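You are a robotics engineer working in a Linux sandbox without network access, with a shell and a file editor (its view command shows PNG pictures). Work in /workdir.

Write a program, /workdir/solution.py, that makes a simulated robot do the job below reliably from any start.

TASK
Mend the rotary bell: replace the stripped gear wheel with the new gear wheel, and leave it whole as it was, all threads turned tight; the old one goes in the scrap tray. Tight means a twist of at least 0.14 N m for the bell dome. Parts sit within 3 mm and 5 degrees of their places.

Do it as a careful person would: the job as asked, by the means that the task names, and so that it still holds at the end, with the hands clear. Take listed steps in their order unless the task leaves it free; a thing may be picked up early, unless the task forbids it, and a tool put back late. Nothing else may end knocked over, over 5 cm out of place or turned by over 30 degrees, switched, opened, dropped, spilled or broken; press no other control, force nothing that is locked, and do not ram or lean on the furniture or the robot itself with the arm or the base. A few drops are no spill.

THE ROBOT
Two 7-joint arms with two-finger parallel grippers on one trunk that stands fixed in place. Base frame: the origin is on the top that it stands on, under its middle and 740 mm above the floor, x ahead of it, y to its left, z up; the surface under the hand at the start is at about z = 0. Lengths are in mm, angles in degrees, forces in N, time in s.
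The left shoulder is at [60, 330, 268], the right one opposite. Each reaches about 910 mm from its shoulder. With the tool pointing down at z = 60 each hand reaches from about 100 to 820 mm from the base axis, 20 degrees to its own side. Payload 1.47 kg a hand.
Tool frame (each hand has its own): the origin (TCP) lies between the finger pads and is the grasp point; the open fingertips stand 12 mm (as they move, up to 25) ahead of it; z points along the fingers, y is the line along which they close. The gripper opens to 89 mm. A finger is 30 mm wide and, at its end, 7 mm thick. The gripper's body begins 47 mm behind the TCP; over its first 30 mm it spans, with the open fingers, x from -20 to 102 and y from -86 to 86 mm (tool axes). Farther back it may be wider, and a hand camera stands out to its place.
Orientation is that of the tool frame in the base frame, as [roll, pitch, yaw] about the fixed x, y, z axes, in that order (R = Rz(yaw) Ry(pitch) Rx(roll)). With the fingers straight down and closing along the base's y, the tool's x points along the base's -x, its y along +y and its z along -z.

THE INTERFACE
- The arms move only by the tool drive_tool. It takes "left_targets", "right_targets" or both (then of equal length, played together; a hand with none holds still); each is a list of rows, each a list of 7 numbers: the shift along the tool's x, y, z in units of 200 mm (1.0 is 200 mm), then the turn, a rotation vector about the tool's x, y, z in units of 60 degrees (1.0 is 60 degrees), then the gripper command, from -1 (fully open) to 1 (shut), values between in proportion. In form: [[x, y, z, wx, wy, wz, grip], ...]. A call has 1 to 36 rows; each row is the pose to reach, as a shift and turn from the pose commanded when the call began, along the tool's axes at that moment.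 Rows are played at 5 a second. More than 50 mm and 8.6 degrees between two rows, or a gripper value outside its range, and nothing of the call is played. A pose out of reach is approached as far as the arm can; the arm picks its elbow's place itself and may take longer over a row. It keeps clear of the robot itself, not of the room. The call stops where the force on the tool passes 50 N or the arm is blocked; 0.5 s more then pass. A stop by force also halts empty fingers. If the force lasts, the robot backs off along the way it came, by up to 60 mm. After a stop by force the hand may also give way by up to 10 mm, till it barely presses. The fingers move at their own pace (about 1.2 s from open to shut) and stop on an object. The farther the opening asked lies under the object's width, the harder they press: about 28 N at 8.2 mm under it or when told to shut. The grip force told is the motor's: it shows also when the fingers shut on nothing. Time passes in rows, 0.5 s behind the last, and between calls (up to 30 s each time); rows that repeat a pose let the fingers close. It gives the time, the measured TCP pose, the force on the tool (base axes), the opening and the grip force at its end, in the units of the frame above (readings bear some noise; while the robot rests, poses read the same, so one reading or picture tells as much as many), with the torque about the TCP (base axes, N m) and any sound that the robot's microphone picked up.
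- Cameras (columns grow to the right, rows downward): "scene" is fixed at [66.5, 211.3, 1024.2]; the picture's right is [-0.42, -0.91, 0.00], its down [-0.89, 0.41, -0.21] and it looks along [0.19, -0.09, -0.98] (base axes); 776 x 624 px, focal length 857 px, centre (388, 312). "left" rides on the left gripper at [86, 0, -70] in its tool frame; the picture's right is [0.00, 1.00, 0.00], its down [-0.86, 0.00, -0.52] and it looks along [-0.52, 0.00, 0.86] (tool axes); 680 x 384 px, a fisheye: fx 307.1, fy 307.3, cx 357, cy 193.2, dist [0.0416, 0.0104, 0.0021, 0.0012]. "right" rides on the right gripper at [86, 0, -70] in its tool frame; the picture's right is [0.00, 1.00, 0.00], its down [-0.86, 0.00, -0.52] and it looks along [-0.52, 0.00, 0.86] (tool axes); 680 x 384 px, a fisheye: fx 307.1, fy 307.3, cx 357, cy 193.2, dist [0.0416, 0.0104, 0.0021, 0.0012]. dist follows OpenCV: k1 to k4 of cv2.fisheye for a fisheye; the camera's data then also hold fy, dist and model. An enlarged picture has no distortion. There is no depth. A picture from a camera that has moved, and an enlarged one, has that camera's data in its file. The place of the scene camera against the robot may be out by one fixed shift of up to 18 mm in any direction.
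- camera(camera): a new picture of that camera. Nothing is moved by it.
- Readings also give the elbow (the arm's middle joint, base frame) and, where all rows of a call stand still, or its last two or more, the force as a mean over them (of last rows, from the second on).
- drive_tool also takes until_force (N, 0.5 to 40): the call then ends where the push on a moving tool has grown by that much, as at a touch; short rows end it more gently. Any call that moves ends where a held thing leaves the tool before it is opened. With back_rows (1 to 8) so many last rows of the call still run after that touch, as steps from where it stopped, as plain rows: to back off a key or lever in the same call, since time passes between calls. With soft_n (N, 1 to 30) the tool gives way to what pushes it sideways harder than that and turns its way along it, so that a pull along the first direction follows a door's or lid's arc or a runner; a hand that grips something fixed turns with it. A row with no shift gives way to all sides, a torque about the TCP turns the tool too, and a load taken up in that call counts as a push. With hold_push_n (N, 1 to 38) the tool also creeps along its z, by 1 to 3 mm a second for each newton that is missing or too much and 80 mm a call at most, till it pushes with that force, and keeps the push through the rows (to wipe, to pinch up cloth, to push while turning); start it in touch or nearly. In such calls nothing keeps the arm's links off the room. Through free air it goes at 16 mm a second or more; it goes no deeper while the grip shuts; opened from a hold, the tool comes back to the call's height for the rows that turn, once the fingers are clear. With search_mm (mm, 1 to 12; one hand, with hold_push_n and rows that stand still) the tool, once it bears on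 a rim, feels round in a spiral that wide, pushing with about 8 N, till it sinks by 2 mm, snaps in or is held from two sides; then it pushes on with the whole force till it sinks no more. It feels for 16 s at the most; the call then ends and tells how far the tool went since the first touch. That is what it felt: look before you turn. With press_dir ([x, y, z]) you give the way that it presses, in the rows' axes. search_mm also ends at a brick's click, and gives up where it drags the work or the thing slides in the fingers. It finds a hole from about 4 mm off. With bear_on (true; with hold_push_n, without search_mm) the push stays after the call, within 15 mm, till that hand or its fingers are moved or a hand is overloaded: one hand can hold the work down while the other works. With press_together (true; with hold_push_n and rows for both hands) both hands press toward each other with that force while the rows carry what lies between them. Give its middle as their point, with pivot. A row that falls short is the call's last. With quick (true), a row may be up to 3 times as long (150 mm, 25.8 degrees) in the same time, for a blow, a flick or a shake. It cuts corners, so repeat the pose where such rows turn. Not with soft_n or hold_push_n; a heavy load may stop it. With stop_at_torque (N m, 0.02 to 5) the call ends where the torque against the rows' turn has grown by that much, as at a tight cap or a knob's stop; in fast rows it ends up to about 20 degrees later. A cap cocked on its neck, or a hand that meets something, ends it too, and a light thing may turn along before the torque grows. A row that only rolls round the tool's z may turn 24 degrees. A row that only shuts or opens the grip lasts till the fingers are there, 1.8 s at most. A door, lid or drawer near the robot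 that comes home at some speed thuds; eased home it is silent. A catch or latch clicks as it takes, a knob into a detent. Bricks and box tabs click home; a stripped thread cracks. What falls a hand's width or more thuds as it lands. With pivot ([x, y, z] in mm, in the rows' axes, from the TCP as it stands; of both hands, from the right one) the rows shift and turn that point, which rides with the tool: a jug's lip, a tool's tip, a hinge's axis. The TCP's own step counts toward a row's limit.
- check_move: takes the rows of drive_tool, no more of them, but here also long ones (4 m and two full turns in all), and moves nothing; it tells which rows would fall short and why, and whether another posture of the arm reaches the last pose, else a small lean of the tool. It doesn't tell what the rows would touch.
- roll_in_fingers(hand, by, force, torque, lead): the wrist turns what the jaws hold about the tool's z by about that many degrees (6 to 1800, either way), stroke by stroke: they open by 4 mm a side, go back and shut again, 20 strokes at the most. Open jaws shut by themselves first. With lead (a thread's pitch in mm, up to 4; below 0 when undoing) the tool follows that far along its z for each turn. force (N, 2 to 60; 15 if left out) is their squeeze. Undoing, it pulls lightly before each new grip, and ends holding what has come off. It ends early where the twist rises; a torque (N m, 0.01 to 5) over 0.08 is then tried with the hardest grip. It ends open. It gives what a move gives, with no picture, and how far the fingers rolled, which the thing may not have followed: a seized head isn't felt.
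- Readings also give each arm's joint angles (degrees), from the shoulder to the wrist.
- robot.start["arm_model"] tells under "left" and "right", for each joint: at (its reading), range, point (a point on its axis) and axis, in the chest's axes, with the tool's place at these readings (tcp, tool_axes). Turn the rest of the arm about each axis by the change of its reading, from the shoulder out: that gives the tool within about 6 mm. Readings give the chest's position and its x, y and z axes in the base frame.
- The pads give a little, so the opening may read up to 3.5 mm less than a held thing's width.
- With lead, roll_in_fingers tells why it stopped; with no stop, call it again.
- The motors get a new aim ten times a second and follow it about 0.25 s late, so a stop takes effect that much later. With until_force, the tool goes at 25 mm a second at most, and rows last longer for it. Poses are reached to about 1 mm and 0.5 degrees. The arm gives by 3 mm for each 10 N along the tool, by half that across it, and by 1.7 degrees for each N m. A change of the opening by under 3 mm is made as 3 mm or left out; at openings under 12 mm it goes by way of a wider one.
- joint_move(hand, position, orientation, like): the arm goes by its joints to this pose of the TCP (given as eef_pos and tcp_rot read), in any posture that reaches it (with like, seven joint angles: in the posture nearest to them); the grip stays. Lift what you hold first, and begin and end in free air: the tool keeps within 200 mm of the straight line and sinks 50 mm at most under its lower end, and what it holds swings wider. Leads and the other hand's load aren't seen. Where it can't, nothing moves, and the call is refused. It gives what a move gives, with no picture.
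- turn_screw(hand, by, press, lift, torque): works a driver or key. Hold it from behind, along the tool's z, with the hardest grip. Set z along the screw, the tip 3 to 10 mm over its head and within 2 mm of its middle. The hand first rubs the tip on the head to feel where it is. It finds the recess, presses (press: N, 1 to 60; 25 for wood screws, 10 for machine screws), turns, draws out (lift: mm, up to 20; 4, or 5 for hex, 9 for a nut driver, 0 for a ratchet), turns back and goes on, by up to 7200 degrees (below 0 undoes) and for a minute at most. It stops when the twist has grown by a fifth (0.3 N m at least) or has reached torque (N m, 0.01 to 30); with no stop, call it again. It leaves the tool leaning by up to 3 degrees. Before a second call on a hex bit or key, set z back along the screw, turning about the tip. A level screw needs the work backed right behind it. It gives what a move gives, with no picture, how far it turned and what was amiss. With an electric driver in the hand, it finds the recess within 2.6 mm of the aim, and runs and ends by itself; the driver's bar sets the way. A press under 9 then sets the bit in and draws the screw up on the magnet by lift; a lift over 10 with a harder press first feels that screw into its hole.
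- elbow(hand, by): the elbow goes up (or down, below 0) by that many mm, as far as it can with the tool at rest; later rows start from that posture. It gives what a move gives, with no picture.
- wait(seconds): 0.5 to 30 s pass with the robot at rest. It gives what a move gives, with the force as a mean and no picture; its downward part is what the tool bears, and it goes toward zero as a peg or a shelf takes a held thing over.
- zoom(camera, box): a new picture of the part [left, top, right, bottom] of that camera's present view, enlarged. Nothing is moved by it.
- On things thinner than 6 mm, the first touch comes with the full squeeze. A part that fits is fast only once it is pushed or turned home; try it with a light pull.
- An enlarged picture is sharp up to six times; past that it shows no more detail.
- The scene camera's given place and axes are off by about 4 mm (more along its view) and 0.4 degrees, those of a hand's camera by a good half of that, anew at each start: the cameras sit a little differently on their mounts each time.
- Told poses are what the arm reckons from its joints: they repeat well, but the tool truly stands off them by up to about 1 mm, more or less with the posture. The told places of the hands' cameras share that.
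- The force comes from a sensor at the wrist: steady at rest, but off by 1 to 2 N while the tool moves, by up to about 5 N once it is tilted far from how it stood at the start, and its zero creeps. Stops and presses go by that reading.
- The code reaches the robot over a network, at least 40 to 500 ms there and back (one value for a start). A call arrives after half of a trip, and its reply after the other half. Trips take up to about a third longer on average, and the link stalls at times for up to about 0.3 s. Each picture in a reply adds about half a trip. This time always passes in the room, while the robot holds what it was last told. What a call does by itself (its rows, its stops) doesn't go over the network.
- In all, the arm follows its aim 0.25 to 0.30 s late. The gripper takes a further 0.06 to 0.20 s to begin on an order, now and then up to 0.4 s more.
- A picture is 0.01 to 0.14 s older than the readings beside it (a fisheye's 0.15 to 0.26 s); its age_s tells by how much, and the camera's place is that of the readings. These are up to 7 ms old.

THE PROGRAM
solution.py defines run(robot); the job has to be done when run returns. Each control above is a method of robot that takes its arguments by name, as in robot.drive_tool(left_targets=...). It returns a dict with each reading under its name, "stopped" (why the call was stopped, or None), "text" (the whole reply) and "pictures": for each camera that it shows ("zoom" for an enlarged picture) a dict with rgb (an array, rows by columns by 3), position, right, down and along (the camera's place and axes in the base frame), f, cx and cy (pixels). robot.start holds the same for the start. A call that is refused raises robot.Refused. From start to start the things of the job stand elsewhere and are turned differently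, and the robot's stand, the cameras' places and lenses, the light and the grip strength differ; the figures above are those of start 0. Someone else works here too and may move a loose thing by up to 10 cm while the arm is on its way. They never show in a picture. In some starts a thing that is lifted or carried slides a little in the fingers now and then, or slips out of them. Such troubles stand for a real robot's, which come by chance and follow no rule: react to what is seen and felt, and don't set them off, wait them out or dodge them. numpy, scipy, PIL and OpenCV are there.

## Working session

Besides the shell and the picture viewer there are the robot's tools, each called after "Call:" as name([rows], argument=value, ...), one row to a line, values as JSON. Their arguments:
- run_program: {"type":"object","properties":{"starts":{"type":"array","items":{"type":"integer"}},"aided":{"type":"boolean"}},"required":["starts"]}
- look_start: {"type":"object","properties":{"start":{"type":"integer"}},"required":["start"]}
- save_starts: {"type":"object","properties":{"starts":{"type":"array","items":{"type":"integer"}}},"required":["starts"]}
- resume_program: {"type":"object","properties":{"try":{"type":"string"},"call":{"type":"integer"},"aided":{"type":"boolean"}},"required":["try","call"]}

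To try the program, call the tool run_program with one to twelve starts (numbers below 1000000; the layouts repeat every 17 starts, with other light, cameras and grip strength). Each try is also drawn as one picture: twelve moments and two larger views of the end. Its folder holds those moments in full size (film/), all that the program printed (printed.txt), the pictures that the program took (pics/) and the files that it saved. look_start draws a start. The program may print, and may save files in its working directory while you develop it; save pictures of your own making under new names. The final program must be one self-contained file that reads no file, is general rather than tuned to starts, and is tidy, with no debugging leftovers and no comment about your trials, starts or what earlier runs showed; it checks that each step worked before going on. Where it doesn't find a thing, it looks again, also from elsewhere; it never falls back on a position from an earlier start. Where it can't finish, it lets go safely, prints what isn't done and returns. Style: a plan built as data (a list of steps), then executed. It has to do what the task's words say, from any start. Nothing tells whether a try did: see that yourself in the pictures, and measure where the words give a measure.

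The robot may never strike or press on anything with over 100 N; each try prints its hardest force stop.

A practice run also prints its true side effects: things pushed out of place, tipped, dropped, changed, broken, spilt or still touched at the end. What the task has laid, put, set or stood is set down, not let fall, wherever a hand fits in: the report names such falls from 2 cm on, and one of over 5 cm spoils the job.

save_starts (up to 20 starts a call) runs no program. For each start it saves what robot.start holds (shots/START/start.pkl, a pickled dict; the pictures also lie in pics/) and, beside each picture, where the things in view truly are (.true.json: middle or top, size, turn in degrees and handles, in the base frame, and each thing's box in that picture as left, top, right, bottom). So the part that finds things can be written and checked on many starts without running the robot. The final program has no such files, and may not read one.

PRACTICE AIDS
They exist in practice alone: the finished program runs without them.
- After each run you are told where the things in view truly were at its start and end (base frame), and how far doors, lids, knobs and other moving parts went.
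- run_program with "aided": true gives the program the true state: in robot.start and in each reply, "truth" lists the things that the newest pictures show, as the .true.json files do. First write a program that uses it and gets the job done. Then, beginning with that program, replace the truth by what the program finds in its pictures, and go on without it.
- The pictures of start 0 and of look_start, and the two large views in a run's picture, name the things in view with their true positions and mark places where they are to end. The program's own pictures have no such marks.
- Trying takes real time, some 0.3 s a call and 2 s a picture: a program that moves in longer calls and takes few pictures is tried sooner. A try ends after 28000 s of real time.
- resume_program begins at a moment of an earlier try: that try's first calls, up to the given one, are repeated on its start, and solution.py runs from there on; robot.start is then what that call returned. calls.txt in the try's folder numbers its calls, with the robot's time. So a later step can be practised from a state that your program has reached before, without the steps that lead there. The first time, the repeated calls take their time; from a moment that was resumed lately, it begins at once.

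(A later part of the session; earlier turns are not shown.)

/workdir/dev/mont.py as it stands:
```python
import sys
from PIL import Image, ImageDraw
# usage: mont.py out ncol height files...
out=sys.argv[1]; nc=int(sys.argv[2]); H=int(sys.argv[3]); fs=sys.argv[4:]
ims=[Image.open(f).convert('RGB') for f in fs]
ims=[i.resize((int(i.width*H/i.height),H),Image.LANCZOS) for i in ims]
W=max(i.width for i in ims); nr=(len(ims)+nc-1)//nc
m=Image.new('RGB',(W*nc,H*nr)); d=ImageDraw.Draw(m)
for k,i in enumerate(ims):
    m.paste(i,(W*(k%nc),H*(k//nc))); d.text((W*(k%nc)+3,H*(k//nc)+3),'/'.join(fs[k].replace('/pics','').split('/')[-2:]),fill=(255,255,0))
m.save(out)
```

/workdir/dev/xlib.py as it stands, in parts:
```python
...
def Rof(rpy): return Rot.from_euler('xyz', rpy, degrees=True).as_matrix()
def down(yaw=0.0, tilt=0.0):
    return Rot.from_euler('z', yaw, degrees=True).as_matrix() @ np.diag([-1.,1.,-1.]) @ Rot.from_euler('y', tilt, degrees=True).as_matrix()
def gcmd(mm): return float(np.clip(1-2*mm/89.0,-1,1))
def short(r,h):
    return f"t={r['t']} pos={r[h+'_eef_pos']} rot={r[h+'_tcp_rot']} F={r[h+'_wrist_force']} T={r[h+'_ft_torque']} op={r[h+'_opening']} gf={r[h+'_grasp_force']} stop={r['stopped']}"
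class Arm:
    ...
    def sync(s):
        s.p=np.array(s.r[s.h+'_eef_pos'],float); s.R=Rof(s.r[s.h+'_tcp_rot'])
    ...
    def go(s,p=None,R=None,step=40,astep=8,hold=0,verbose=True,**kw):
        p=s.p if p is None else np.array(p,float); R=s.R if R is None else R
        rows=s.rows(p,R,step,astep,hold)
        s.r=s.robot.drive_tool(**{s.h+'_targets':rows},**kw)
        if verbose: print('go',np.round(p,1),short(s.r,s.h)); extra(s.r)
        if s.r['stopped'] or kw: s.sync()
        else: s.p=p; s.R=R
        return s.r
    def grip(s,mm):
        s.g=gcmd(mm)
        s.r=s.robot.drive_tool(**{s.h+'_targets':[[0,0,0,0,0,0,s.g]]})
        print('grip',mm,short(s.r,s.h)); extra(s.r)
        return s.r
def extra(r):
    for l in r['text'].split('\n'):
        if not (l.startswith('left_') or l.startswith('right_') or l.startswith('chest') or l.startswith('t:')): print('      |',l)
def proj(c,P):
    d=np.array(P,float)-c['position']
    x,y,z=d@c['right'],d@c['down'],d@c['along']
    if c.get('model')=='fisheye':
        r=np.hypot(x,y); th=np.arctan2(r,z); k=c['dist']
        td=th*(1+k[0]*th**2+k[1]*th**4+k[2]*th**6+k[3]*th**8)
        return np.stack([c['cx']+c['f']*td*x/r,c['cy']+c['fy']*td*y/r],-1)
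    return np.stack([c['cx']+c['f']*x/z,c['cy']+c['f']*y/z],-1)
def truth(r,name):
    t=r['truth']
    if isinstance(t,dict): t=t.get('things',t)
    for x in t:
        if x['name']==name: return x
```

Call:
run_program(starts=[1], aided=true)

```text
start 1: the program ran to its end; ended at 126 s after 43 calls; force stops 0; side effects: none; picture: runs/003_start1/film.png
truly, at the start (base frame, mm): new gear wheel middle [408.0, 33.0, 6.0], turned -35.0 degrees; bell dome middle [318.0, 170.0, 74.0], turned -90.0 degrees; bell scrap top [207.0, 149.0, 4.0], turned 43.0 degrees; thumb lever middle [296.0, 186.0, 56.0], turned to -0.0 degrees (shut 0.0, open 24.0); blue plug middle [387.0, -138.0, 6.0], turned 90.0 degrees; scrap tray middle [207.0, 149.0, 13.0], turned 43.0 degrees; blue lead middle [288.0, -170.0, 3.0]; bell parts board middle [388.0, 340.0, 10.0], turned -90.0 degrees; blue plug middle [387.0, -202.0, 6.0], turned 90.0 degrees; bell leaflet middle [605.0, 295.0, 133.0], turned -90.0 degrees; black plug middle [387.0, -248.0, 6.0], turned 90.0 degrees
truly, at the end (base frame, mm): new gear wheel middle [408.0, 33.0, 6.0], turned -35.0 degrees; bell dome middle [318.0, 170.0, 76.0], turned -150.0 degrees; bell scrap top [207.0, 149.0, 4.0], turned 43.0 degrees; thumb lever middle [296.0, 186.0, 56.0], turned to -0.0 degrees (shut 0.0, open 24.0); scrap tray middle [207.0, 149.0, 13.0], turned 43.0 degrees; bell parts board middle [388.0, 340.0, 10.0], turned -90.0 degrees; bell leaflet middle [605.0, 295.0, 133.0], turned -90.0 degrees; blue plug middle [387.0, -138.0, 6.0], turned 90.0 degrees; blue lead middle [288.0, -170.0, 3.0]; blue plug middle [387.0, -202.0, 6.0], turned 90.0 degrees; black plug middle [387.0, -248.0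, 6.0], turned 90.0 degrees
truly, parts that move: thumb lever turns from 0 (shut) to 24 (open) degrees: -0 at the start, -0 to -0 on the way, -0 at the end
T=[0.01, -0.01, 0.0] op=12.0 gf=0.8 stop=None
grip 0 t=44.5 pos=[279.9, 339.6, 31.8] rot=[180.0, -0.3, 179.8] F=[0.1, 0.0, -0.3] T=[-0.01, 0.01, 0.0] op=0.0 gf=23.0 stop=None
      | left joints allow a turn about the tool's z of: [40.0, -310.0]
go [280. 340.   5.] t=46.5 pos=[280.2, 339.5, 24.6] rot=[180.0, -0.3, 179.8] F=[-0.5, 0.1, 0.5] T=[-0.02, -0.02, 0.0] op=0.0 gf=22.4 stop=stopped in row 6 (left hand): the force on the tool changed by as much as was asked; the commanded pose now lies on the row's line, as far along as the tool got
      | left joints allow a turn about the tool's z of: [40.0, -310.0]
      | stopped in row 6 (left hand): the force on the tool changed by as much as was asked; the commanded pose now lies on the row's line, as far along as the tool got
   wait t=47.7 pos=[280.4, 339.6, 24.6] rot=[180.0, -0.3, 179.8] F=[-0.2, 0.1, 0.1] T=[-0.01, -0.02, 0.0] op=0.0 gf=22.8 stop=None
go [280. 340. 150.] t=49.3 pos=[279.1, 340.0, 150.0] rot=[180.0, 0.1, -179.7] F=[-0.2, 0.2, -0.5] T=[-0.02, -0.03, 0.0] op=0.0 gf=23.1 stop=None
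      | left joints allow a turn about the tool's z of: [60.0, -360.0]
grip 89 t=51.5 pos=[279.4, 340.1, 150.2] rot=[180.0, 0.2, -179.7] F=[-0.2, 0.1, -0.2] T=[-0.02, -0.03, 0.0] op=88.3 gf=0.0 stop=None
      | left joints allow a turn about the tool's z of: [60.0, -360.0]
go [318. 170. 150.] t=53.3 pos=[318.1, 170.4, 149.9] rot=[179.8, 0.1, -179.7] F=[-0.2, -0.2, -0.1] T=[0.04, -0.04, 0.0] op=88.3 gf=0.1 stop=None
      | left joints allow a turn about the tool's z of: [80.0, -360.0]
go [318. 170. 100.] t=54.4 pos=[318.5, 170.7, 99.9] rot=[179.9, 0.1, -179.7] F=[-0.2, -0.3, -0.2] T=[0.04, -0.03, 0.01] op=88.3 gf=0.1 stop=None
      | left joints allow a turn about the tool's z of: [80.0, -320.0]
go [318. 170.  83.] t=55.8 pos=[318.2, 170.5, 83.3] rot=[180.0, 0.2, -179.7] F=[0.1, -0.2, 0.0] T=[0.02, 0.01, 0.01] op=88.3 gf=0.0 stop=None
      | left joints allow a turn about the tool's z of: [80.0, -320.0]
grip 50 t=57.9 pos=[318.1, 170.0, 83.5] rot=[-179.9, 0.2, -179.7] F=[-0.3, -2.6, 0.6] T=[-0.06, -0.03, 0.01] op=58.1 gf=21.2 stop=None
      | left joints allow a turn about the tool's z of: [80.0, -320.0]
t=125.4 pos=[318.5, 169.9, 87.3] rot=[-179.4, -0.1, 120.0] F=[-0.3, 0.2, -0.2] T=[-0.03, -0.05, 0.0] op=72.0 gf=0.1 stop=None
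      | fingers rolled: -1020.0
      | strokes: 6
{'name': 'bell dome', 'centre': [318.0, 170.0, 76.0], 'size': [58.0, 58.0, 28.0], 'yaw': -150.0, 'tilt': 0, 'foot_top_z': [62.0, 90.0]}
```

```bash
cd /workdir; grep -v '|' runs/003_start1/printed.txt | cut -c1-170 | head -30; tail -5 runs/003_start1/calls.txt
```

```text
go [280. 340. 120.] t=2.2 pos=[279.6, 339.7, 120.3] rot=[-179.9, 0.0, -179.9] F=[-0.1, -0.1, 0.1] T=[0.01, -0.01, 0.01] op=88.8 gf=0.0 stop=None
grip 89 t=4.5 pos=[279.9, 339.8, 31.7] rot=[180.0, 0.1, -179.9] F=[-0.1, -0.1, 0.0] T=[0.01, -0.02, 0.0] op=88.8 gf=0.0 stop=None
go [280. 340.   5.] t=7.7 pos=[280.1, 339.9, 12.3] rot=[180.0, 0.0, -179.9] F=[0.1, -0.2, 0.2] T=[0.01, 0.01, 0.0] op=88.8 gf=0.3 stop=stopped in row 12 (left hand): the 
   wait t=8.9 pos=[280.1, 339.9, 12.4] rot=[180.0, 0.1, -179.9] F=[-0.1, 0.0, 0.0] T=[0.02, -0.01, 0.0] op=88.8 gf=0.2 stop=None
grip 70 t=11.4 pos=[279.5, 339.6, 31.9] rot=[-180.0, 0.1, 179.8] F=[-0.1, 0.2, -0.1] T=[-0.02, -0.02, 0.0] op=70.1 gf=0.1 stop=None
go [280. 340.   5.] t=13.8 pos=[279.9, 339.5, 18.8] rot=[-180.0, 0.0, 179.8] F=[0.1, -0.4, 0.2] T=[0.04, 0.01, 0.0] op=70.1 gf=0.0 stop=stopped in row 9 (left hand): the 
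   wait t=15.1 pos=[279.9, 339.5, 18.8] rot=[-180.0, 0.1, 179.8] F=[0.0, -0.3, 0.1] T=[0.03, 0.0, 0.01] op=70.1 gf=0.0 stop=None
grip 58 t=17.4 pos=[279.2, 340.5, 32.2] rot=[-180.0, 0.1, 179.8] F=[-0.1, 0.1, -0.1] T=[-0.01, 0.0, 0.01] op=58.1 gf=0.1 stop=None
go [280. 340.   5.] t=19.6 pos=[279.8, 340.8, 21.7] rot=[-180.0, 0.1, 179.8] F=[0.1, 0.1, 0.8] T=[0.01, 0.03, -0.02] op=58.1 gf=0.0 stop=stopped in row 8 (left hand): the
   wait t=20.8 pos=[279.8, 340.7, 21.7] rot=[-180.0, 0.1, 179.8] F=[0.0, 0.3, 0.6] T=[0.02, 0.01, -0.01] op=58.1 gf=0.2 stop=None
grip 40 t=23.5 pos=[280.3, 339.6, 31.3] rot=[180.0, -0.6, -179.7] F=[-0.1, 0.1, 0.0] T=[-0.02, -0.01, 0.0] op=40.1 gf=0.0 stop=None
go [280. 340.   5.] t=25.4 pos=[280.4, 339.9, 24.4] rot=[180.0, -0.6, -179.7] F=[-0.4, 0.0, 0.6] T=[0.0, -0.04, 0.01] op=40.1 gf=0.0 stop=stopped in row 6 (left hand): th
   wait t=26.6 pos=[280.4, 339.8, 24.4] rot=[180.0, -0.6, -179.7] F=[-0.4, 0.2, 0.4] T=[0.0, -0.02, 0.0] op=40.1 gf=0.1 stop=None
grip 30 t=28.9 pos=[279.8, 340.0, 31.4] rot=[-179.9, 0.4, 179.8] F=[-0.2, -0.1, -0.1] T=[0.01, -0.03, 0.01] op=30.0 gf=0.1 stop=None
go [280. 340.   5.] t=30.8 pos=[280.2, 340.3, 25.1] rot=[-180.0, 0.4, 179.8] F=[0.3, 0.0, 0.3] T=[0.01, -0.01, 0.0] op=30.0 gf=0.0 stop=stopped in row 6 (left hand): the 
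   wait t=32.0 pos=[280.0, 340.2, 25.1] rot=[-180.0, 0.4, 179.8] F=[0.0, 0.1, 0.1] T=[0.01, 0.0, 0.01] op=30.0 gf=0.5 stop=None
grip 20 t=34.1 pos=[279.3, 339.9, 31.7] rot=[180.0, -0.3, -179.7] F=[-0.2, 0.2, 0.0] T=[-0.03, -0.02, -0.01] op=19.9 gf=0.1 stop=None
go [280. 340.   5.] t=35.9 pos=[279.5, 339.6, 25.6] rot=[180.0, -0.3, -179.7] F=[-0.3, -0.3, 0.4] T=[-0.01, -0.04, 0.01] op=19.9 gf=0.1 stop=stopped in row 5 (left hand):
   wait t=37.1 pos=[279.5, 339.8, 25.6] rot=[180.0, -0.3, -179.7] F=[-0.1, 0.0, 0.1] T=[-0.02, -0.01, 0.01] op=19.9 gf=0.0 stop=None
grip 12 t=39.2 pos=[279.4, 340.0, 32.2] rot=[180.0, 0.4, 179.8] F=[0.0, -0.2, -0.2] T=[0.02, 0.0, 0.0] op=12.0 gf=0.2 stop=None
go [280. 340.   5.] t=41.0 pos=[280.2, 340.1, 25.3] rot=[180.0, 0.4, 179.8] F=[0.4, 0.0, 0.5] T=[0.0, -0.01, 0.01] op=12.0 gf=0.1 stop=stopped in row 5 (left hand): the f
   wait t=42.2 pos=[280.0, 340.0, 25.3] rot=[180.0, 0.4, 179.8] F=[0.0, 0.1, 0.2] T=[0.01, -0.01, 0.0] op=12.0 gf=0.8 stop=None
grip 0 t=44.5 pos=[279.9, 339.6, 31.8] rot=[180.0, -0.3, 179.8] F=[0.1, 0.0, -0.3] T=[-0.01, 0.01, 0.0] op=0.0 gf=23.0 stop=None
go [280. 340.   5.] t=46.5 pos=[280.2, 339.5, 24.6] rot=[180.0, -0.3, 179.8] F=[-0.5, 0.1, 0.5] T=[-0.02, -0.02, 0.0] op=0.0 gf=22.4 stop=stopped in row 6 (left hand): th
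   wait t=47.7 pos=[280.4, 339.6, 24.6] rot=[180.0, -0.3, 179.8] F=[-0.2, 0.1, 0.1] T=[-0.01, -0.02, 0.0] op=0.0 gf=22.8 stop=None
go [280. 340. 150.] t=49.3 pos=[279.1, 340.0, 150.0] rot=[180.0, 0.1, -179.7] F=[-0.2, 0.2, -0.5] T=[-0.02, -0.03, 0.0] op=0.0 gf=23.1 stop=None
grip 89 t=51.5 pos=[279.4, 340.1, 150.2] rot=[180.0, 0.2, -179.7] F=[-0.2, 0.1, -0.2] T=[-0.02, -0.03, 0.0] op=88.3 gf=0.0 stop=None
go [318. 170. 150.] t=53.3 pos=[318.1, 170.4, 149.9] rot=[179.8, 0.1, -179.7] F=[-0.2, -0.2, -0.1] T=[0.04, -0.04, 0.0] op=88.3 gf=0.1 stop=None
go [318. 170. 100.] t=54.4 pos=[318.5, 170.7, 99.9] rot=[179.9, 0.1, -179.7] F=[-0.2, -0.3, -0.2] T=[0.04, -0.03, 0.01] op=88.3 gf=0.1 stop=None
go [318. 170.  83.] t=55.8 pos=[318.2, 170.5, 83.3] rot=[180.0, 0.2, -179.7] F=[0.1, -0.2, 0.0] T=[0.02, 0.01, 0.01] op=88.3 gf=0.0 stop=None
39 56.0 s camera
40 57.9 s drive_tool
41 58.2 s camera
42 125.4 s roll_in_fingers
43 125.6 s camera
```

View /workdir/runs/003_start1/film.png

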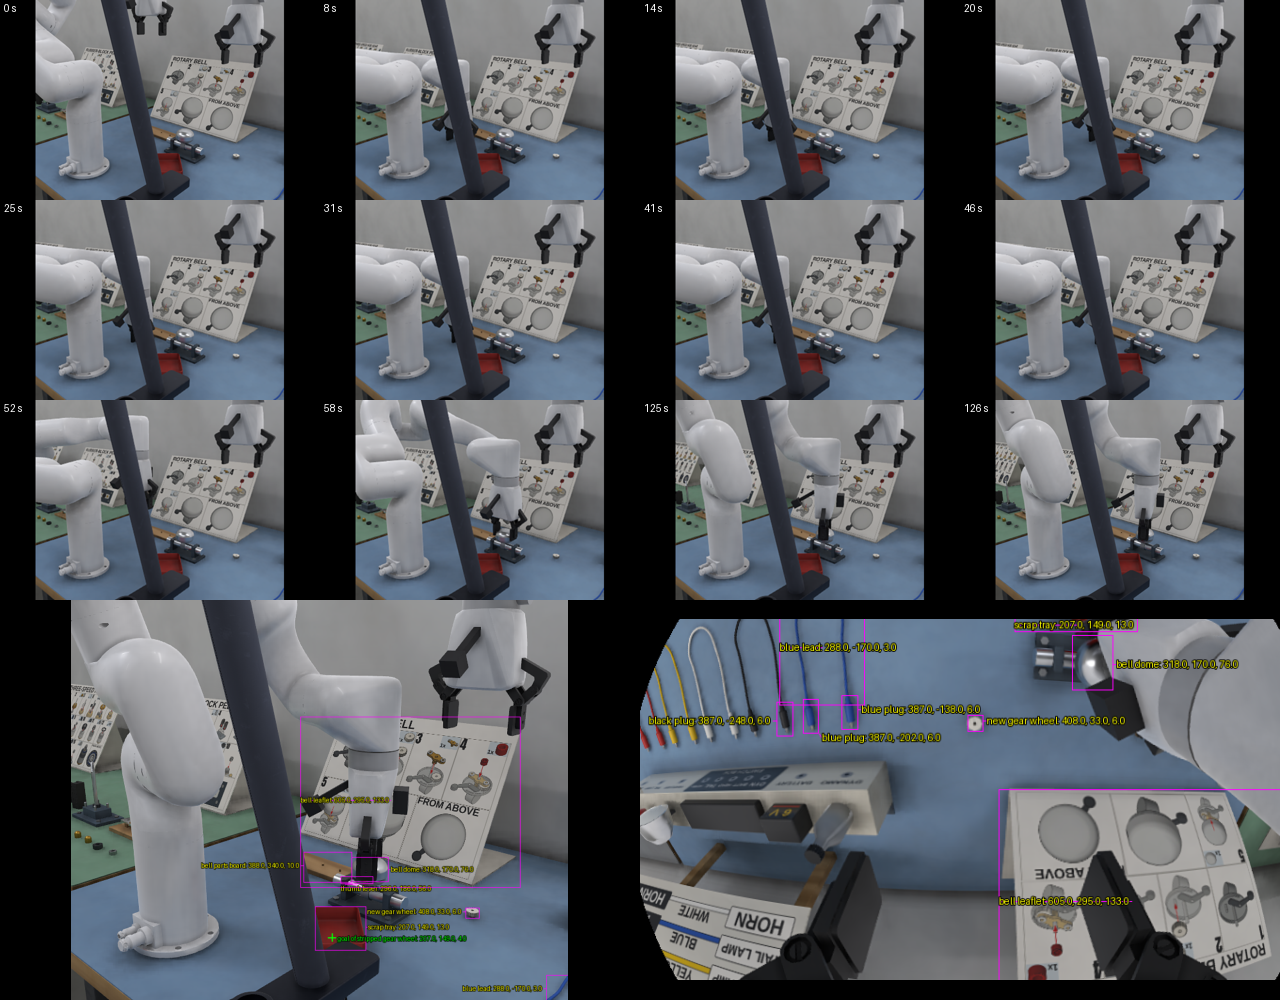

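```bash
cd /workdir; cat > dev/e3.py <<'EOF'
def run(robot):
    L=Arm(robot,'left')
    for k in range(3):
        r=robot.roll_in_fingers(hand='left',by=-1000,force=30,lead=-0.8); print(short(r,'left')); extra(r)
        r2=robot.camera(camera='left'); print(truth(r2,'bell dome'))
        if r['left_opening']<62: break
    L.r=r; L.sync(); L.g=gcmd(48)
    if r['left_opening']<62:
        L.go(L.p+[0,0,50],step=8)
        r2=robot.camera(camera='left'); print(r2['truth'])
        robot.zoom(camera='scene',box=[400,350,540,480])
EOF
cat dev/xlib.py dev/e3.py > solution.py
```

```text
(no output)
```

Call:
resume_program(try="003_start1", call=43, aided=true)

```text
start 1: the program ran to its end; ended at 186 s after 5 calls; force stops 0; side effects: bell dome is still touched; picture: runs/004_start1/film.png
truly, at the start (base frame, mm): new gear wheel middle [408.0, 33.0, 6.0], turned -35.0 degrees; bell dome middle [318.0, 170.0, 74.0], turned -90.0 degrees; bell scrap top [207.0, 149.0, 4.0], turned 43.0 degrees; thumb lever middle [296.0, 186.0, 56.0], turned to -0.0 degrees (shut 0.0, open 24.0); blue plug middle [387.0, -138.0, 6.0], turned 90.0 degrees; scrap tray middle [207.0, 149.0, 13.0], turned 43.0 degrees; blue lead middle [288.0, -170.0, 3.0]; bell parts board middle [388.0, 340.0, 10.0], turned -90.0 degrees; blue plug middle [387.0, -202.0, 6.0], turned 90.0 degrees; bell leaflet middle [605.0, 295.0, 133.0], turned -90.0 degrees; black plug middle [387.0, -248.0, 6.0], turned 90.0 degrees
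truly, at the end (base frame, mm): new gear wheel middle [408.0, 33.0, 6.0], turned -35.0 degrees; bell striker middle [318.0, 170.0, 64.0], turned -90.0 degrees; retaining collar middle [318.0, 170.0, 75.0], turned -90.0 degrees; bell dome middle [318.0, 170.0, 131.0], turned 41.0 degrees; stripped gear wheel middle [318.0, 156.0, 61.0], turned -90.0 degrees; bell scrap top [207.0, 149.0, 4.0], turned 43.0 degrees; thumb lever middle [296.0, 186.0, 56.0], turned to -0.0 degrees (shut 0.0, open 24.0); scrap tray middle [207.0, 149.0, 13.0], turned 43.0 degrees; bell parts board middle [388.0, 340.0, 10.0], turned -90.0 degrees; bell leaflet middle [605.0, 295.0, 133.0], turned -90.0 degrees; blue plug middle [387.0, -138.0, 6.0], turned 90.0 degrees; blue lead middle [288.0, -170.0, 3.0]; blue plug middle [387.0, -202.0, 6.0], turned 90.0 degrees; black plug middle [387.0, -248.0, 6.0], turned 90.0 degrees
truly, parts that move: thumb lever turns from 0 (shut) to 24 (open) degrees: -0 at the start, -0 to -0 on the way, -0 at the end
0.0] op=57.6 gf=27.1 stop=it has come off its thread and is still held
      | fingers rolled: -591.0
      | strokes: 6
      | stopped: it has come off its thread and is still held
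{'name': 'bell dome', 'centre': [318.0, 170.0, 81.0], 'size': [58.0, 58.0, 28.0], 'yaw': 41.0, 'tilt': 1, 'foot_top_z': [66.0, 96.0]}
go [318.4 169.8 143.7] t=185.5 pos=[318.2, 169.2, 143.8] rot=[-179.3, -0.2, 169.7] F=[-0.1, 0.1, -0.5] T=[-0.02, -0.01, 0.0] op=57.6 gf=26.7 stop=None
      | left joints allow a turn about the tool's z of: [360.0, -20.0]
[{'name': 'new gear wheel', 'centre': [408.0, 33.0, 6.0], 'size': [20.0, 20.0, 11.0], 'yaw': -35.0, 'tilt': 0, 'foot_top_z': [0.0, 11.0]}, {'name': 'bell striker', 'centre': [318.0, 170.0, 64.0], 'size': [44.0, 16.0, 18.0], 'yaw': -90.0, 'tilt': 0, 'foot_top_z': [55.0, 73.0]}, {'name': 'retaining collar', 'centre': [318.0, 170.0, 75.0], 'size': [12.0, 12.0, 8.0], 'yaw': -90.0, 'tilt': 0, 'foot_top_z': [71.0, 79.0]}, {'name': 'bell dome', 'centre': [318.0, 170.0, 131.0], 'size': [58.0, 58.0, 28.0], 'yaw': 41.0, 'tilt': 1, 'foot_top_z': [116.0, 146.0]}, {'name': 'stripped gear wheel', 'centre': [318.0, 156.0, 61.0], 'size': [20.0, 20.0, 11.0], 'yaw': -90.0, 'tilt': 0, 'foot_top_z': [55.0, 66.0]}, {'name': 'bell scrap', 'top': [207.0, 149.0, 4.0], 'size': [104.0, 74.0], 'yaw': 43.0}, {'name': 'thumb lever', 'centre': [296.0, 186.0, 56.0], 'moves': 'turns', 'axis': [0.0, 0.0, -1.0], 'pivot': [308.0, 179.0, 56.0], 'now': -0.0, 'shut_open': [0.0, 24.0]}, {'name': 'scrap tray', 'centre': [207.0, 149.0, 13.0], 'size': [110.0, 80.0, 26.0], 'yaw': 43.0, 'tilt': 0, 'foot_top_z': [0.0, 26.0]}, {'name': 'bell parts board', 'centre': [388.0, 340.0, 10.0], 'size': [140.0, 60.0, 20.0], 'yaw': -90.0, 'tilt': 0, 'foot_top_z': [0.0, 20.0]}, {'name': 'bell leaflet', 'centre': [605.0, 295.0, 133.0], 'size': [420.0, 193.0, 265.0], 'yaw': -90.0, 'tilt': 0, 'foot_top_z': [0.0, 265.0]}, {'name': 'blue plug', 'centre': [387.0, -138.0, 6.0], 'size':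 [12.0, 12.0, 46.0], 'yaw': 90.0, 'tilt': 90, 'foot_top_z': [0.0, 12.0]}, {'name': 'blue lead', 'centre': [288.0, -170.0, 3.0], 'corners': [[233.0, -145.0, 2.0], [233.0, -195.0, 2.0], [366.0, -202.0, 6.0], [366.0, -138.0, 6.0]], 'top_z': 6.0}, {'name': 'blue plug', 'centre': [387.0, -202.0, 6.0], 'size': [12.0, 12.0, 46.0], 'yaw': 90.0, 'tilt': 90, 'foot_top_z': [0.0, 12.0]}, {'name': 'black plug', 'centre': [387.0, -248.0, 6.0], 'size': [12.0, 12.0, 46.0], 'yaw': 90.0, 'tilt': 90, 'foot_top_z': [0.0, 12.0]}]
```

```bash
cd /workdir; ls runs/004_start1/pics; cat runs/004_start1/calls.txt | tail; P=runs/004_start1/pics; python3 dev/mont.py /tmp/a.png 2 624 $(ls $P/*.png | tail -2)
```

```text
055_left.json
055_left.png
058_left.json
058_left.png
060_left.json
060_left.png
061_zoom.json
061_zoom.png
39 56.0 s camera
40 57.9 s drive_tool
41 58.2 s camera
42 125.4 s roll_in_fingers
43 125.6 s camera
44 183.1 s roll_in_fingers
45 183.3 s camera
46 185.5 s drive_tool
47 185.8 s camera
48 186.1 s zoom
```

View /tmp/a.png

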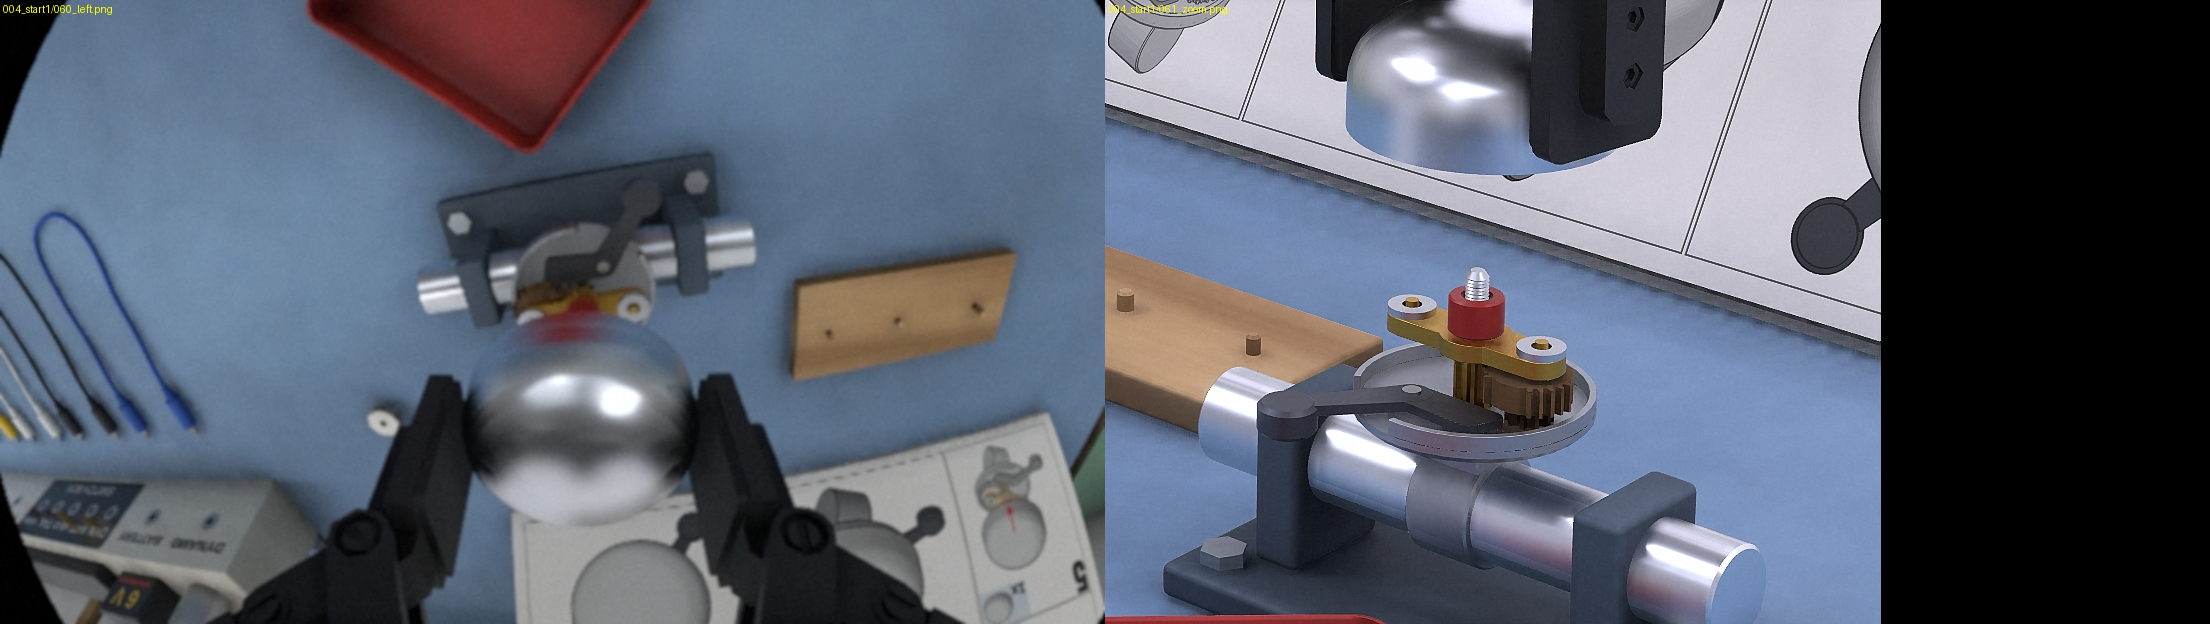

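```bash
cd /workdir; cat >> dev/xlib.py <<'EOF'
def cam_of(arm):
    R=Rof(arm.r[arm.h+'_tcp_rot']); p=np.array(arm.r[arm.h+'_eef_pos'])
    a=math.radians(31.2)
    return dict(position=p+R@[86,0,-70],right=R@[0,1,0],down=R@[-math.cos(a),0,-math.sin(a)],along=R@[-math.sin(a),0,math.cos(a)],f=307.1,fy=307.3,cx=357,cy=193.2,dist=[0.0416,0.0104,0.0021,0.0012],model='fisheye')
def zoom_at(arm,P,half=57):
    u=proj(cam_of(arm),P)
    box=[int(max(0,u[0]-half)),int(max(0,u[1]-half)),int(min(680,u[0]+half)),int(min(384,u[1]+half))]
    r=arm.robot.zoom(camera=arm.h,box=box)
    z=r['pictures']['zoom']; print('zoom',box,z['rgb'].shape,z['f'],z['cx'],z['cy'],z['along'])
    return r
EOF
cat > dev/e4.py <<'EOF'
def run(robot):
    L=Arm(robot,'left'); L.g=gcmd(48)
    L.go([260,330,150],down(0))
    L.go([260,330,35])
    L.go([260,330,10],step=3,until_force=3)
    L.grip(75)
    L.go([260,330,150])
    r=robot.camera(camera='left'); print(truth(r,'bell dome'))
    L.go([318,170,150])
    for yaw in [0,90,180,270]:
        L.go([318,170,125],down(yaw),hold=2)
        zoom_at(L,[318,170,66],80)
        zoom_at(L,[318,170,72],57)
    L.go([318,170,150],down(180))
    L.go([388,340,150],down(90))
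    L.go([388,340,70],down(90),hold=2)
    zoom_at(L,[388,340,20],120)
    L.go([388,340,70],down(0),hold=2)
    zoom_at(L,[388,340,20],170)
    for y in [-48,-9,41]:
        L.go([388,340+y,55],down(0),hold=2)
        zoom_at(L,[388,340+y,25],57)
    L.go([388,340,150],down(0))
EOF
cat dev/xlib.py dev/e4.py > solution.py
```

```text
(no output)
```

Call:
resume_program(try="004_start1", call=48, aided=true)

```text
start 1: the program crashed; ended at 213 s after 23 calls; force stops 0; side effects: none; picture: runs/005_start1/film.png
truly, at the start (base frame, mm): new gear wheel middle [408.0, 33.0, 6.0], turned -35.0 degrees; bell dome middle [318.0, 170.0, 74.0], turned -90.0 degrees; bell scrap top [207.0, 149.0, 4.0], turned 43.0 degrees; thumb lever middle [296.0, 186.0, 56.0], turned to -0.0 degrees (shut 0.0, open 24.0); blue plug middle [387.0, -138.0, 6.0], turned 90.0 degrees; scrap tray middle [207.0, 149.0, 13.0], turned 43.0 degrees; blue lead middle [288.0, -170.0, 3.0]; bell parts board middle [388.0, 340.0, 10.0], turned -90.0 degrees; blue plug middle [387.0, -202.0, 6.0], turned 90.0 degrees; bell leaflet middle [605.0, 295.0, 133.0], turned -90.0 degrees; black plug middle [387.0, -248.0, 6.0], turned 90.0 degrees
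truly, at the end (base frame, mm): new gear wheel middle [408.0, 33.0, 6.0], turned -35.0 degrees; bell striker middle [318.0, 170.0, 64.0], turned -90.0 degrees; retaining collar middle [318.0, 170.0, 75.0], turned -90.0 degrees; bell dome middle [257.0, 328.0, 14.0], turned 53.0 degrees; stripped gear wheel middle [318.0, 156.0, 61.0], turned -90.0 degrees; bell scrap top [207.0, 149.0, 4.0], turned 43.0 degrees; scrap tray middle [207.0, 149.0, 13.0], turned 43.0 degrees; thumb lever middle [296.0, 186.0, 56.0], turned to -0.0 degrees (shut 0.0, open 24.0); bell parts board middle [388.0, 340.0, 10.0], turned -90.0 degrees; blue plug middle [387.0, -138.0, 6.0], turned 90.0 degrees; blue lead middle [288.0, -170.0, 3.0]; blue plug middle [387.0, -202.0, 6.0], turned 90.0 degrees; bell leaflet middle [605.0, 295.0, 133.0], turned -90.0 degrees; black plug middle [387.0, -248.0, 6.0], turned 90.0 degrees
truly, parts that move: thumb lever turns from 0 (shut) to 24 (open) degrees: -0 at the start, -0 to -0 on the way, -0 at the end
4869  0.179  -0.8549]
zoom [299, 157, 413, 271] (680, 680, 3) 1780.2 345.8 214.2 [ 0.4869  0.1787 -0.855 ]
go [318. 170. 125.] t=200.9 pos=[318.2, 169.9, 124.0] rot=[179.7, 0.1, -160.3] F=[-0.1, 0.0, 0.0] T=[-0.01, -0.02, 0.0] op=74.9 gf=0.0 stop=None
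      | left hand out of reach, approached as far as the arm can: row 1 (row 1: the arm would meet the robot's body; short by 0.0 mm and 8.0 degrees)
      | left joints allow a turn about the tool's z of: [360.0, 0.0]
zoom [276, 127, 436, 287] (680, 680, 3) 1243.5 344.3 279.3 [ 0.487   0.1788 -0.8549]
zoom [299, 157, 413, 271] (680, 680, 3) 1780.2 345.8 214.2 [ 0.487   0.1788 -0.8549]
go [318. 170. 125.] t=202.5 pos=[318.2, 169.9, 124.0] rot=[179.7, 0.1, -160.3] F=[-0.2, 0.1, -0.1] T=[-0.01, -0.03, 0.0] op=74.9 gf=0.1 stop=None
      | left hand out of reach, approached as far as the arm can: row 1 (row 1: the arm would meet the robot's body; short by 0.0 mm and 8.0 degrees)
      | left joints allow a turn about the tool's z of: [360.0, 0.0]
zoom [276, 127, 436, 287] (680, 680, 3) 1243.5 344.3 279.3 [ 0.487   0.1788 -0.8549]
zoom [299, 157, 413, 271] (680, 680, 3) 1780.2 345.8 214.2 [ 0.487   0.1788 -0.8549]
go [318. 170. 150.] t=206.4 pos=[318.4, 169.5, 149.3] rot=[-179.9, 0.0, 109.6] F=[-0.1, 0.2, -0.1] T=[-0.03, -0.02, 0.0] op=74.9 gf=0.1 stop=None
      | left joints allow a turn about the tool's z of: [360.0, -40.0]
go [388. 340. 150.] t=209.5 pos=[134.7, 178.3, 148.8] rot=[-179.8, 0.0, 19.6] F=[-0.2, -0.2, -0.3] T=[0.02, -0.03, 0.0] op=74.9 gf=0.0 stop=None
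      | left joints allow a turn about the tool's z of: [260.0, -20.0]
go [388. 340.  70.] t=212.6 pos=[134.4, 178.8, 69.1] rot=[-179.8, 0.1, 19.6] F=[-0.1, -0.1, -0.2] T=[0.01, -0.01, 0.0] op=74.9 gf=0.0 stop=None
      | left joints allow a turn about the tool's z of: [240.0, -50.0]
Traceback (most recent call last):
  File "solution.py", line 76, in run
    zoom_at(L,[388,340,20],120)
    ~~~~~~~^^^^^^^^^^^^^^^^^^^^
  File "solution.py", line 57, in zoom_at
    r=arm.robot.zoom(camera=arm.h,box=box)
Refused: -279 is not a number from 0 to 384
```

```bash
cd /workdir; head -30 runs/005_start1/printed.txt | cut -c1-200; tail -25 runs/005_start1/calls.txt
cat > dev/xlib.py <<'EOF'
import numpy as np, cv2, math, pickle
from scipy.spatial.transform import Rotation as Rot
def Rof(rpy): return Rot.from_euler('xyz', rpy, degrees=True).as_matrix()
def down(yaw=0.0, tilt=0.0):
    return Rot.from_euler('z', yaw, degrees=True).as_matrix() @ np.diag([-1.,1.,-1.]) @ Rot.from_euler('y', tilt, degrees=True).as_matrix()
def gcmd(mm): return float(np.clip(1-2*mm/89.0,-1,1))
def short(r,h):
    return f"t={r['t']} pos={r[h+'_eef_pos']} rot={r[h+'_tcp_rot']} F={r[h+'_wrist_force']} T={r[h+'_ft_torque']} op={r[h+'_opening']} gf={r[h+'_grasp_force']} j={r[h+'_joint angles']}"
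class Arm:
    def __init__(s, robot, h):
        s.robot=robot; s.h=h; s.r=robot.start; s.g=gcmd(s.r[h+'_opening'])
        if s.r[h+'_grasp_force']>3: s.g=gcmd(s.r[h+'_opening']-9)
    @property
    def p(s): return np.array(s.r[s.h+'_eef_pos'],float)
    @property
    def R(s): return Rof(s.r[s.h+'_tcp_rot'])
    def rows(s,p,R,step=40,astep=8,hold=0):
        d=s.R.T@(np.array(p,float)-s.p); w=Rot.from_matrix(s.R.T@R).as_rotvec(degrees=True)
        n=max(1,int(math.ceil(max(np.linalg.norm(d)/step,np.linalg.norm(w)/astep))))
        rows=[[*(d*k/n/200),*(w*k/n/60),s.g] for k in range(1,n+1)]
        return [[float(x) for x in r] for r in rows+[rows[-1]]*hold]
    def go(s,p=None,R=None,step=40,astep=8,hold=0,verbose=True,**kw):
        p=s.p if p is None else np.array(p,float); R=s.R if R is None else R
        rows=s.rows(p,R,step,astep,hold)
        s.r=s.robot.drive_tool(**{s.h+'_targets':rows},**kw)
        if verbose: print('go',np.round(p,1),short(s.r,s.h)); extra(s.r)
        return s.r
    def exact(s,p,R,n=4):
        for k in range(n):
            s.go(p,R,verbose=False)
            e=s.p-p; a=Rot.from_matrix(s.R@R.T).as_rotvec(degrees=True)
            if np.abs(e).max()<0.16 and np.abs(a).max()<0.16: break
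        print('exact',k+1,np.round(p,1),short(s.r,s.h))
    def grip(s,mm):
        s.g=gcmd(mm)
        s.r=s.robot.drive_tool(**{s.h+'_targets':[[0,0,0,0,0,0,s.g]]})
        print('grip',mm,short(s.r,s.h)); extra(s.r)
        return s.r
    def wait(s,t=0.5):
        s.r=s.robot.wait(seconds=t); print('wait',short(s.r,s.h)); extra(s.r); return s.r
def extra(r):
    for l in r['text'].split('\n'):
        if not (l.startswith('left_') or l.startswith('right_') or l.startswith('chest') or l.startswith('t:') or 'joints allow' in l): print('      |',l)
def proj(c,P):
    d=np.array(P,float)-c['position']
    x,y,z=d@c['right'],d@c['down'],d@c['along']
    if c.get('model')=='fisheye':
        r=np.hypot(x,y); th=np.arctan2(r,z); k=c['dist']
        td=th*(1+k[0]*th**2+k[1]*th**4+k[2]*th**6+k[3]*th**8)
        return np.stack([c['cx']+c['f']*td*x/r,c['cy']+c['fy']*td*y/r],-1)
    return np.stack([c['cx']+c['f']*x/z,c['cy']+c['f']*y/z],-1)
def truth(r,name):
    t=r['truth']
    if isinstance(t,dict): t=t.get('things',t)
    for x in t:
        if x['name']==name: return x
def cam_of(arm):
    R=Rof(arm.r[arm.h+'_tcp_rot']); p=np.array(arm.r[arm.h+'_eef_pos'])
    a=math.radians(31.2)
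    return dict(position=p+R@[86,0,-70],right=R@[0,1,0],down=R@[-math.cos(a),0,-math.sin(a)],along=R@[-math.sin(a),0,math.cos(a)],f=307.1,fy=307.3,cx=357,cy=193.2,dist=[0.0416,0.0104,0.0021,0.0012],model='fisheye')
def zoom_at(arm,P,half=57):
    u=proj(cam_of(arm),P)
    box=[int(max(0,u[0]-half)),int(max(0,u[1]-half)),int(min(680,u[0]+half)),int(min(384,u[1]+half))]
    r=arm.robot.zoom(camera=arm.h,box=box)
    z=r['pictures']['zoom']; print('zoom',box,z['rgb'].shape,z['f'],z['cx'],z['cy'],z['along'])
    return r
EOF
cat > dev/e4.py <<'EOF'
def run(robot):
    L=Arm(robot,'left')
    R=Arm(robot,'right')
    R.go([300,-330,330])
    L.go([318,170,150],down(0))
    for yaw in [0,-90,-180,-270]:
        for k in range(5): L.go([318,170,125],down(yaw))
        zoom_at(L,[318,170,66],80)
        zoom_at(L,[318,170,72],57)
    L.go([318,170,150],down(90))
    L.go([388,340,150],down(90))
    L.exact([388,340,70],down(90))
    zoom_at(L,[388,340,20],120)
    for y in [-48,-9,41]:
        L.exact([388,340+y,55],down(90))
        zoom_at(L,[388,340+y,25],57)
    L.exact([388,340,70],down(0))
    zoom_at(L,[388,340,20],170)
    L.go([388,340,150],down(0))
    L.go([408,33,150],down(0))
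    L.exact([408,33,40],down(0))
    zoom_at(L,[408,33,8],57)
    L.go([408,33,150],down(0))
EOF
cat dev/xlib.py dev/e4.py > solution.py
```

```text
go [260. 330. 150.] t=188.1 pos=[259.2, 329.6, 149.9] rot=[-179.8, -0.1, -179.7] F=[0.0, 0.2, -0.6] T=[-0.03, 0.0, 0.0] op=57.6 gf=26.8 stop=None
      | left joints allow a turn about the tool's z of: [360.0, -20.0]
go [260. 330.  35.] t=189.8 pos=[259.0, 330.4, 61.1] rot=[-179.8, 0.0, -179.7] F=[-0.1, 0.1, -0.8] T=[-0.02, -0.01, 0.0] op=57.6 gf=27.6 stop=None
      | left hand out of reach, approached as far as the arm can: row 3 (row 3: the arm would meet the robot's body; short by 26.0 mm and 0.0 degrees)
      | left joints allow a turn about the tool's z of: [340.0, 0.0]
go [260. 330.  10.] t=191.0 pos=[259.4, 330.4, 61.3] rot=[-179.8, 0.0, -179.7] F=[-0.1, 0.1, -0.7] T=[-0.03, -0.01, 0.0] op=57.6 gf=27.2 stop=None
      | left hand out of reach, approached as far as the arm can: row 2 (row 2: the arm would meet the robot's body; short by 5.0 mm and 0.0 degrees)
      | left joints allow a turn about the tool's z of: [340.0, 0.0]
grip 75 t=192.3 pos=[259.4, 330.4, 61.2] rot=[-179.8, 0.0, -179.7] F=[0.1, 0.1, -0.3] T=[-0.01, 0.0, 0.01] op=74.9 gf=0.1 stop=None
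      | left joints allow a turn about the tool's z of: [340.0, 0.0]
go [260. 330. 150.] t=193.7 pos=[260.0, 329.6, 149.7] rot=[-179.9, 0.2, -179.8] F=[-0.1, 0.5, -0.2] T=[-0.08, -0.02, -0.01] op=74.9 gf=0.2 stop=None
      | left joints allow a turn about the tool's z of: [360.0, -30.0]
{'name': 'bell dome', 'centre': [257.0, 328.0, 14.0], 'size': [58.0, 58.0, 28.0], 'yaw': 53.0, 'tilt': 0, 'foot_top_z': [0.0, 29.0]}
go [318. 170. 150.] t=195.7 pos=[318.3, 168.9, 148.8] rot=[-180.0, -0.1, -179.7] F=[-0.1, 0.1, -0.1] T=[-0.01, -0.02, 0.0] op=74.9 gf=0.0 stop=None
      | left joints allow a turn about the tool's z of: [360.0, -10.0]
go [318. 170. 125.] t=197.1 pos=[318.1, 169.4, 124.0] rot=[179.6, 0.1, 180.0] F=[-0.2, 0.0, -0.3] T=[-0.01, -0.04, 0.0] op=74.9 gf=0.0 stop=None
      | left joints allow a turn about the tool's z of: [360.0, -10.0]
zoom [277, 127, 437, 287] (680, 680, 3) 1243.5 339.9 279.3 [ 0.5178  0.0051 -0.8555]
zoom [300, 157, 414, 271] (680, 680, 3) 1778.1 339.9 214.3 [ 0.5178  0.0051 -0.8554]
go [318. 170. 125.] t=199.3 pos=[318.2, 169.8, 123.9] rot=[179.7, 0.2, -160.3] F=[-0.2, 0.1, 0.0] T=[-0.01, -0.03, 0.01] op=74.9 gf=0.0 stop=None
      | left hand out of reach, approached as far as the arm can: row 4 (row 4: the arm would meet the robot's body; short by 0.0 mm and 10.0 degrees)
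      | left joints allow a turn about the tool's z of: [360.0, 0.0]
zoom [276, 127, 436, 287] (680, 680, 3) 1243.5 344.3 279.3 [ 0.4869  0.179  -0.8549]
zoom [299, 157, 413, 271] (680, 680, 3) 1780.2 345.8 214.2 [ 0.4869  0.1787 -0.855 ]
go [318. 170. 125.] t=200.9 pos=[318.2, 169.9, 124.0] rot=[179.7, 0.1, -160.3] F=[-0.1, 0.0, 0.0] T=[-0.01, -0.02, 0.0] op=74.9 gf=0.0 stop=None
      | left hand out of reach, approached as far as the arm can: row 1 (row 1: the arm would meet the robot's body; short by 0.0 mm and 8.0 degrees)
      | left joints allow a turn about the tool's z of: [360.0, 0.0]
zoom [276, 127, 436, 287] (680, 680, 3) 1243.5 344.3 279.3 [ 0.487   0.1788 -0.8549]
zoom [299, 157, 413, 271] (680, 680, 3) 1780.2 345.8 214.2 [ 0.487   0.1788 -0.8549]
go [318. 170. 125.] t=202.5 pos=[318.2, 169.9, 124.0] rot=[179.7, 0.1, -160.3] F=[-0.2, 0.1, -0.1] T=[-0.01, -0.03, 0.0] op=74.9 gf=0.1 stop=None
46 185.5 s drive_tool
47 185.8 s camera
48 186.1 s zoom
49 188.1 s drive_tool
50 189.8 s drive_tool
51 191.0 s drive_tool
52 192.3 s drive_tool
53 193.7 s drive_tool
54 193.9 s camera
55 195.7 s drive_tool
56 197.1 s drive_tool
57 197.3 s zoom
58 197.6 s zoom
59 199.3 s drive_tool
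60 199.5 s zoom
61 199.8 s zoom
62 200.9 s drive_tool
63 201.1 s zoom
64 201.5 s zoom
65 202.5 s drive_tool
66 202.8 s zoom
67 203.1 s zoom
68 206.4 s drive_tool
69 209.5 s drive_tool
70 212.6 s drive_tool
```

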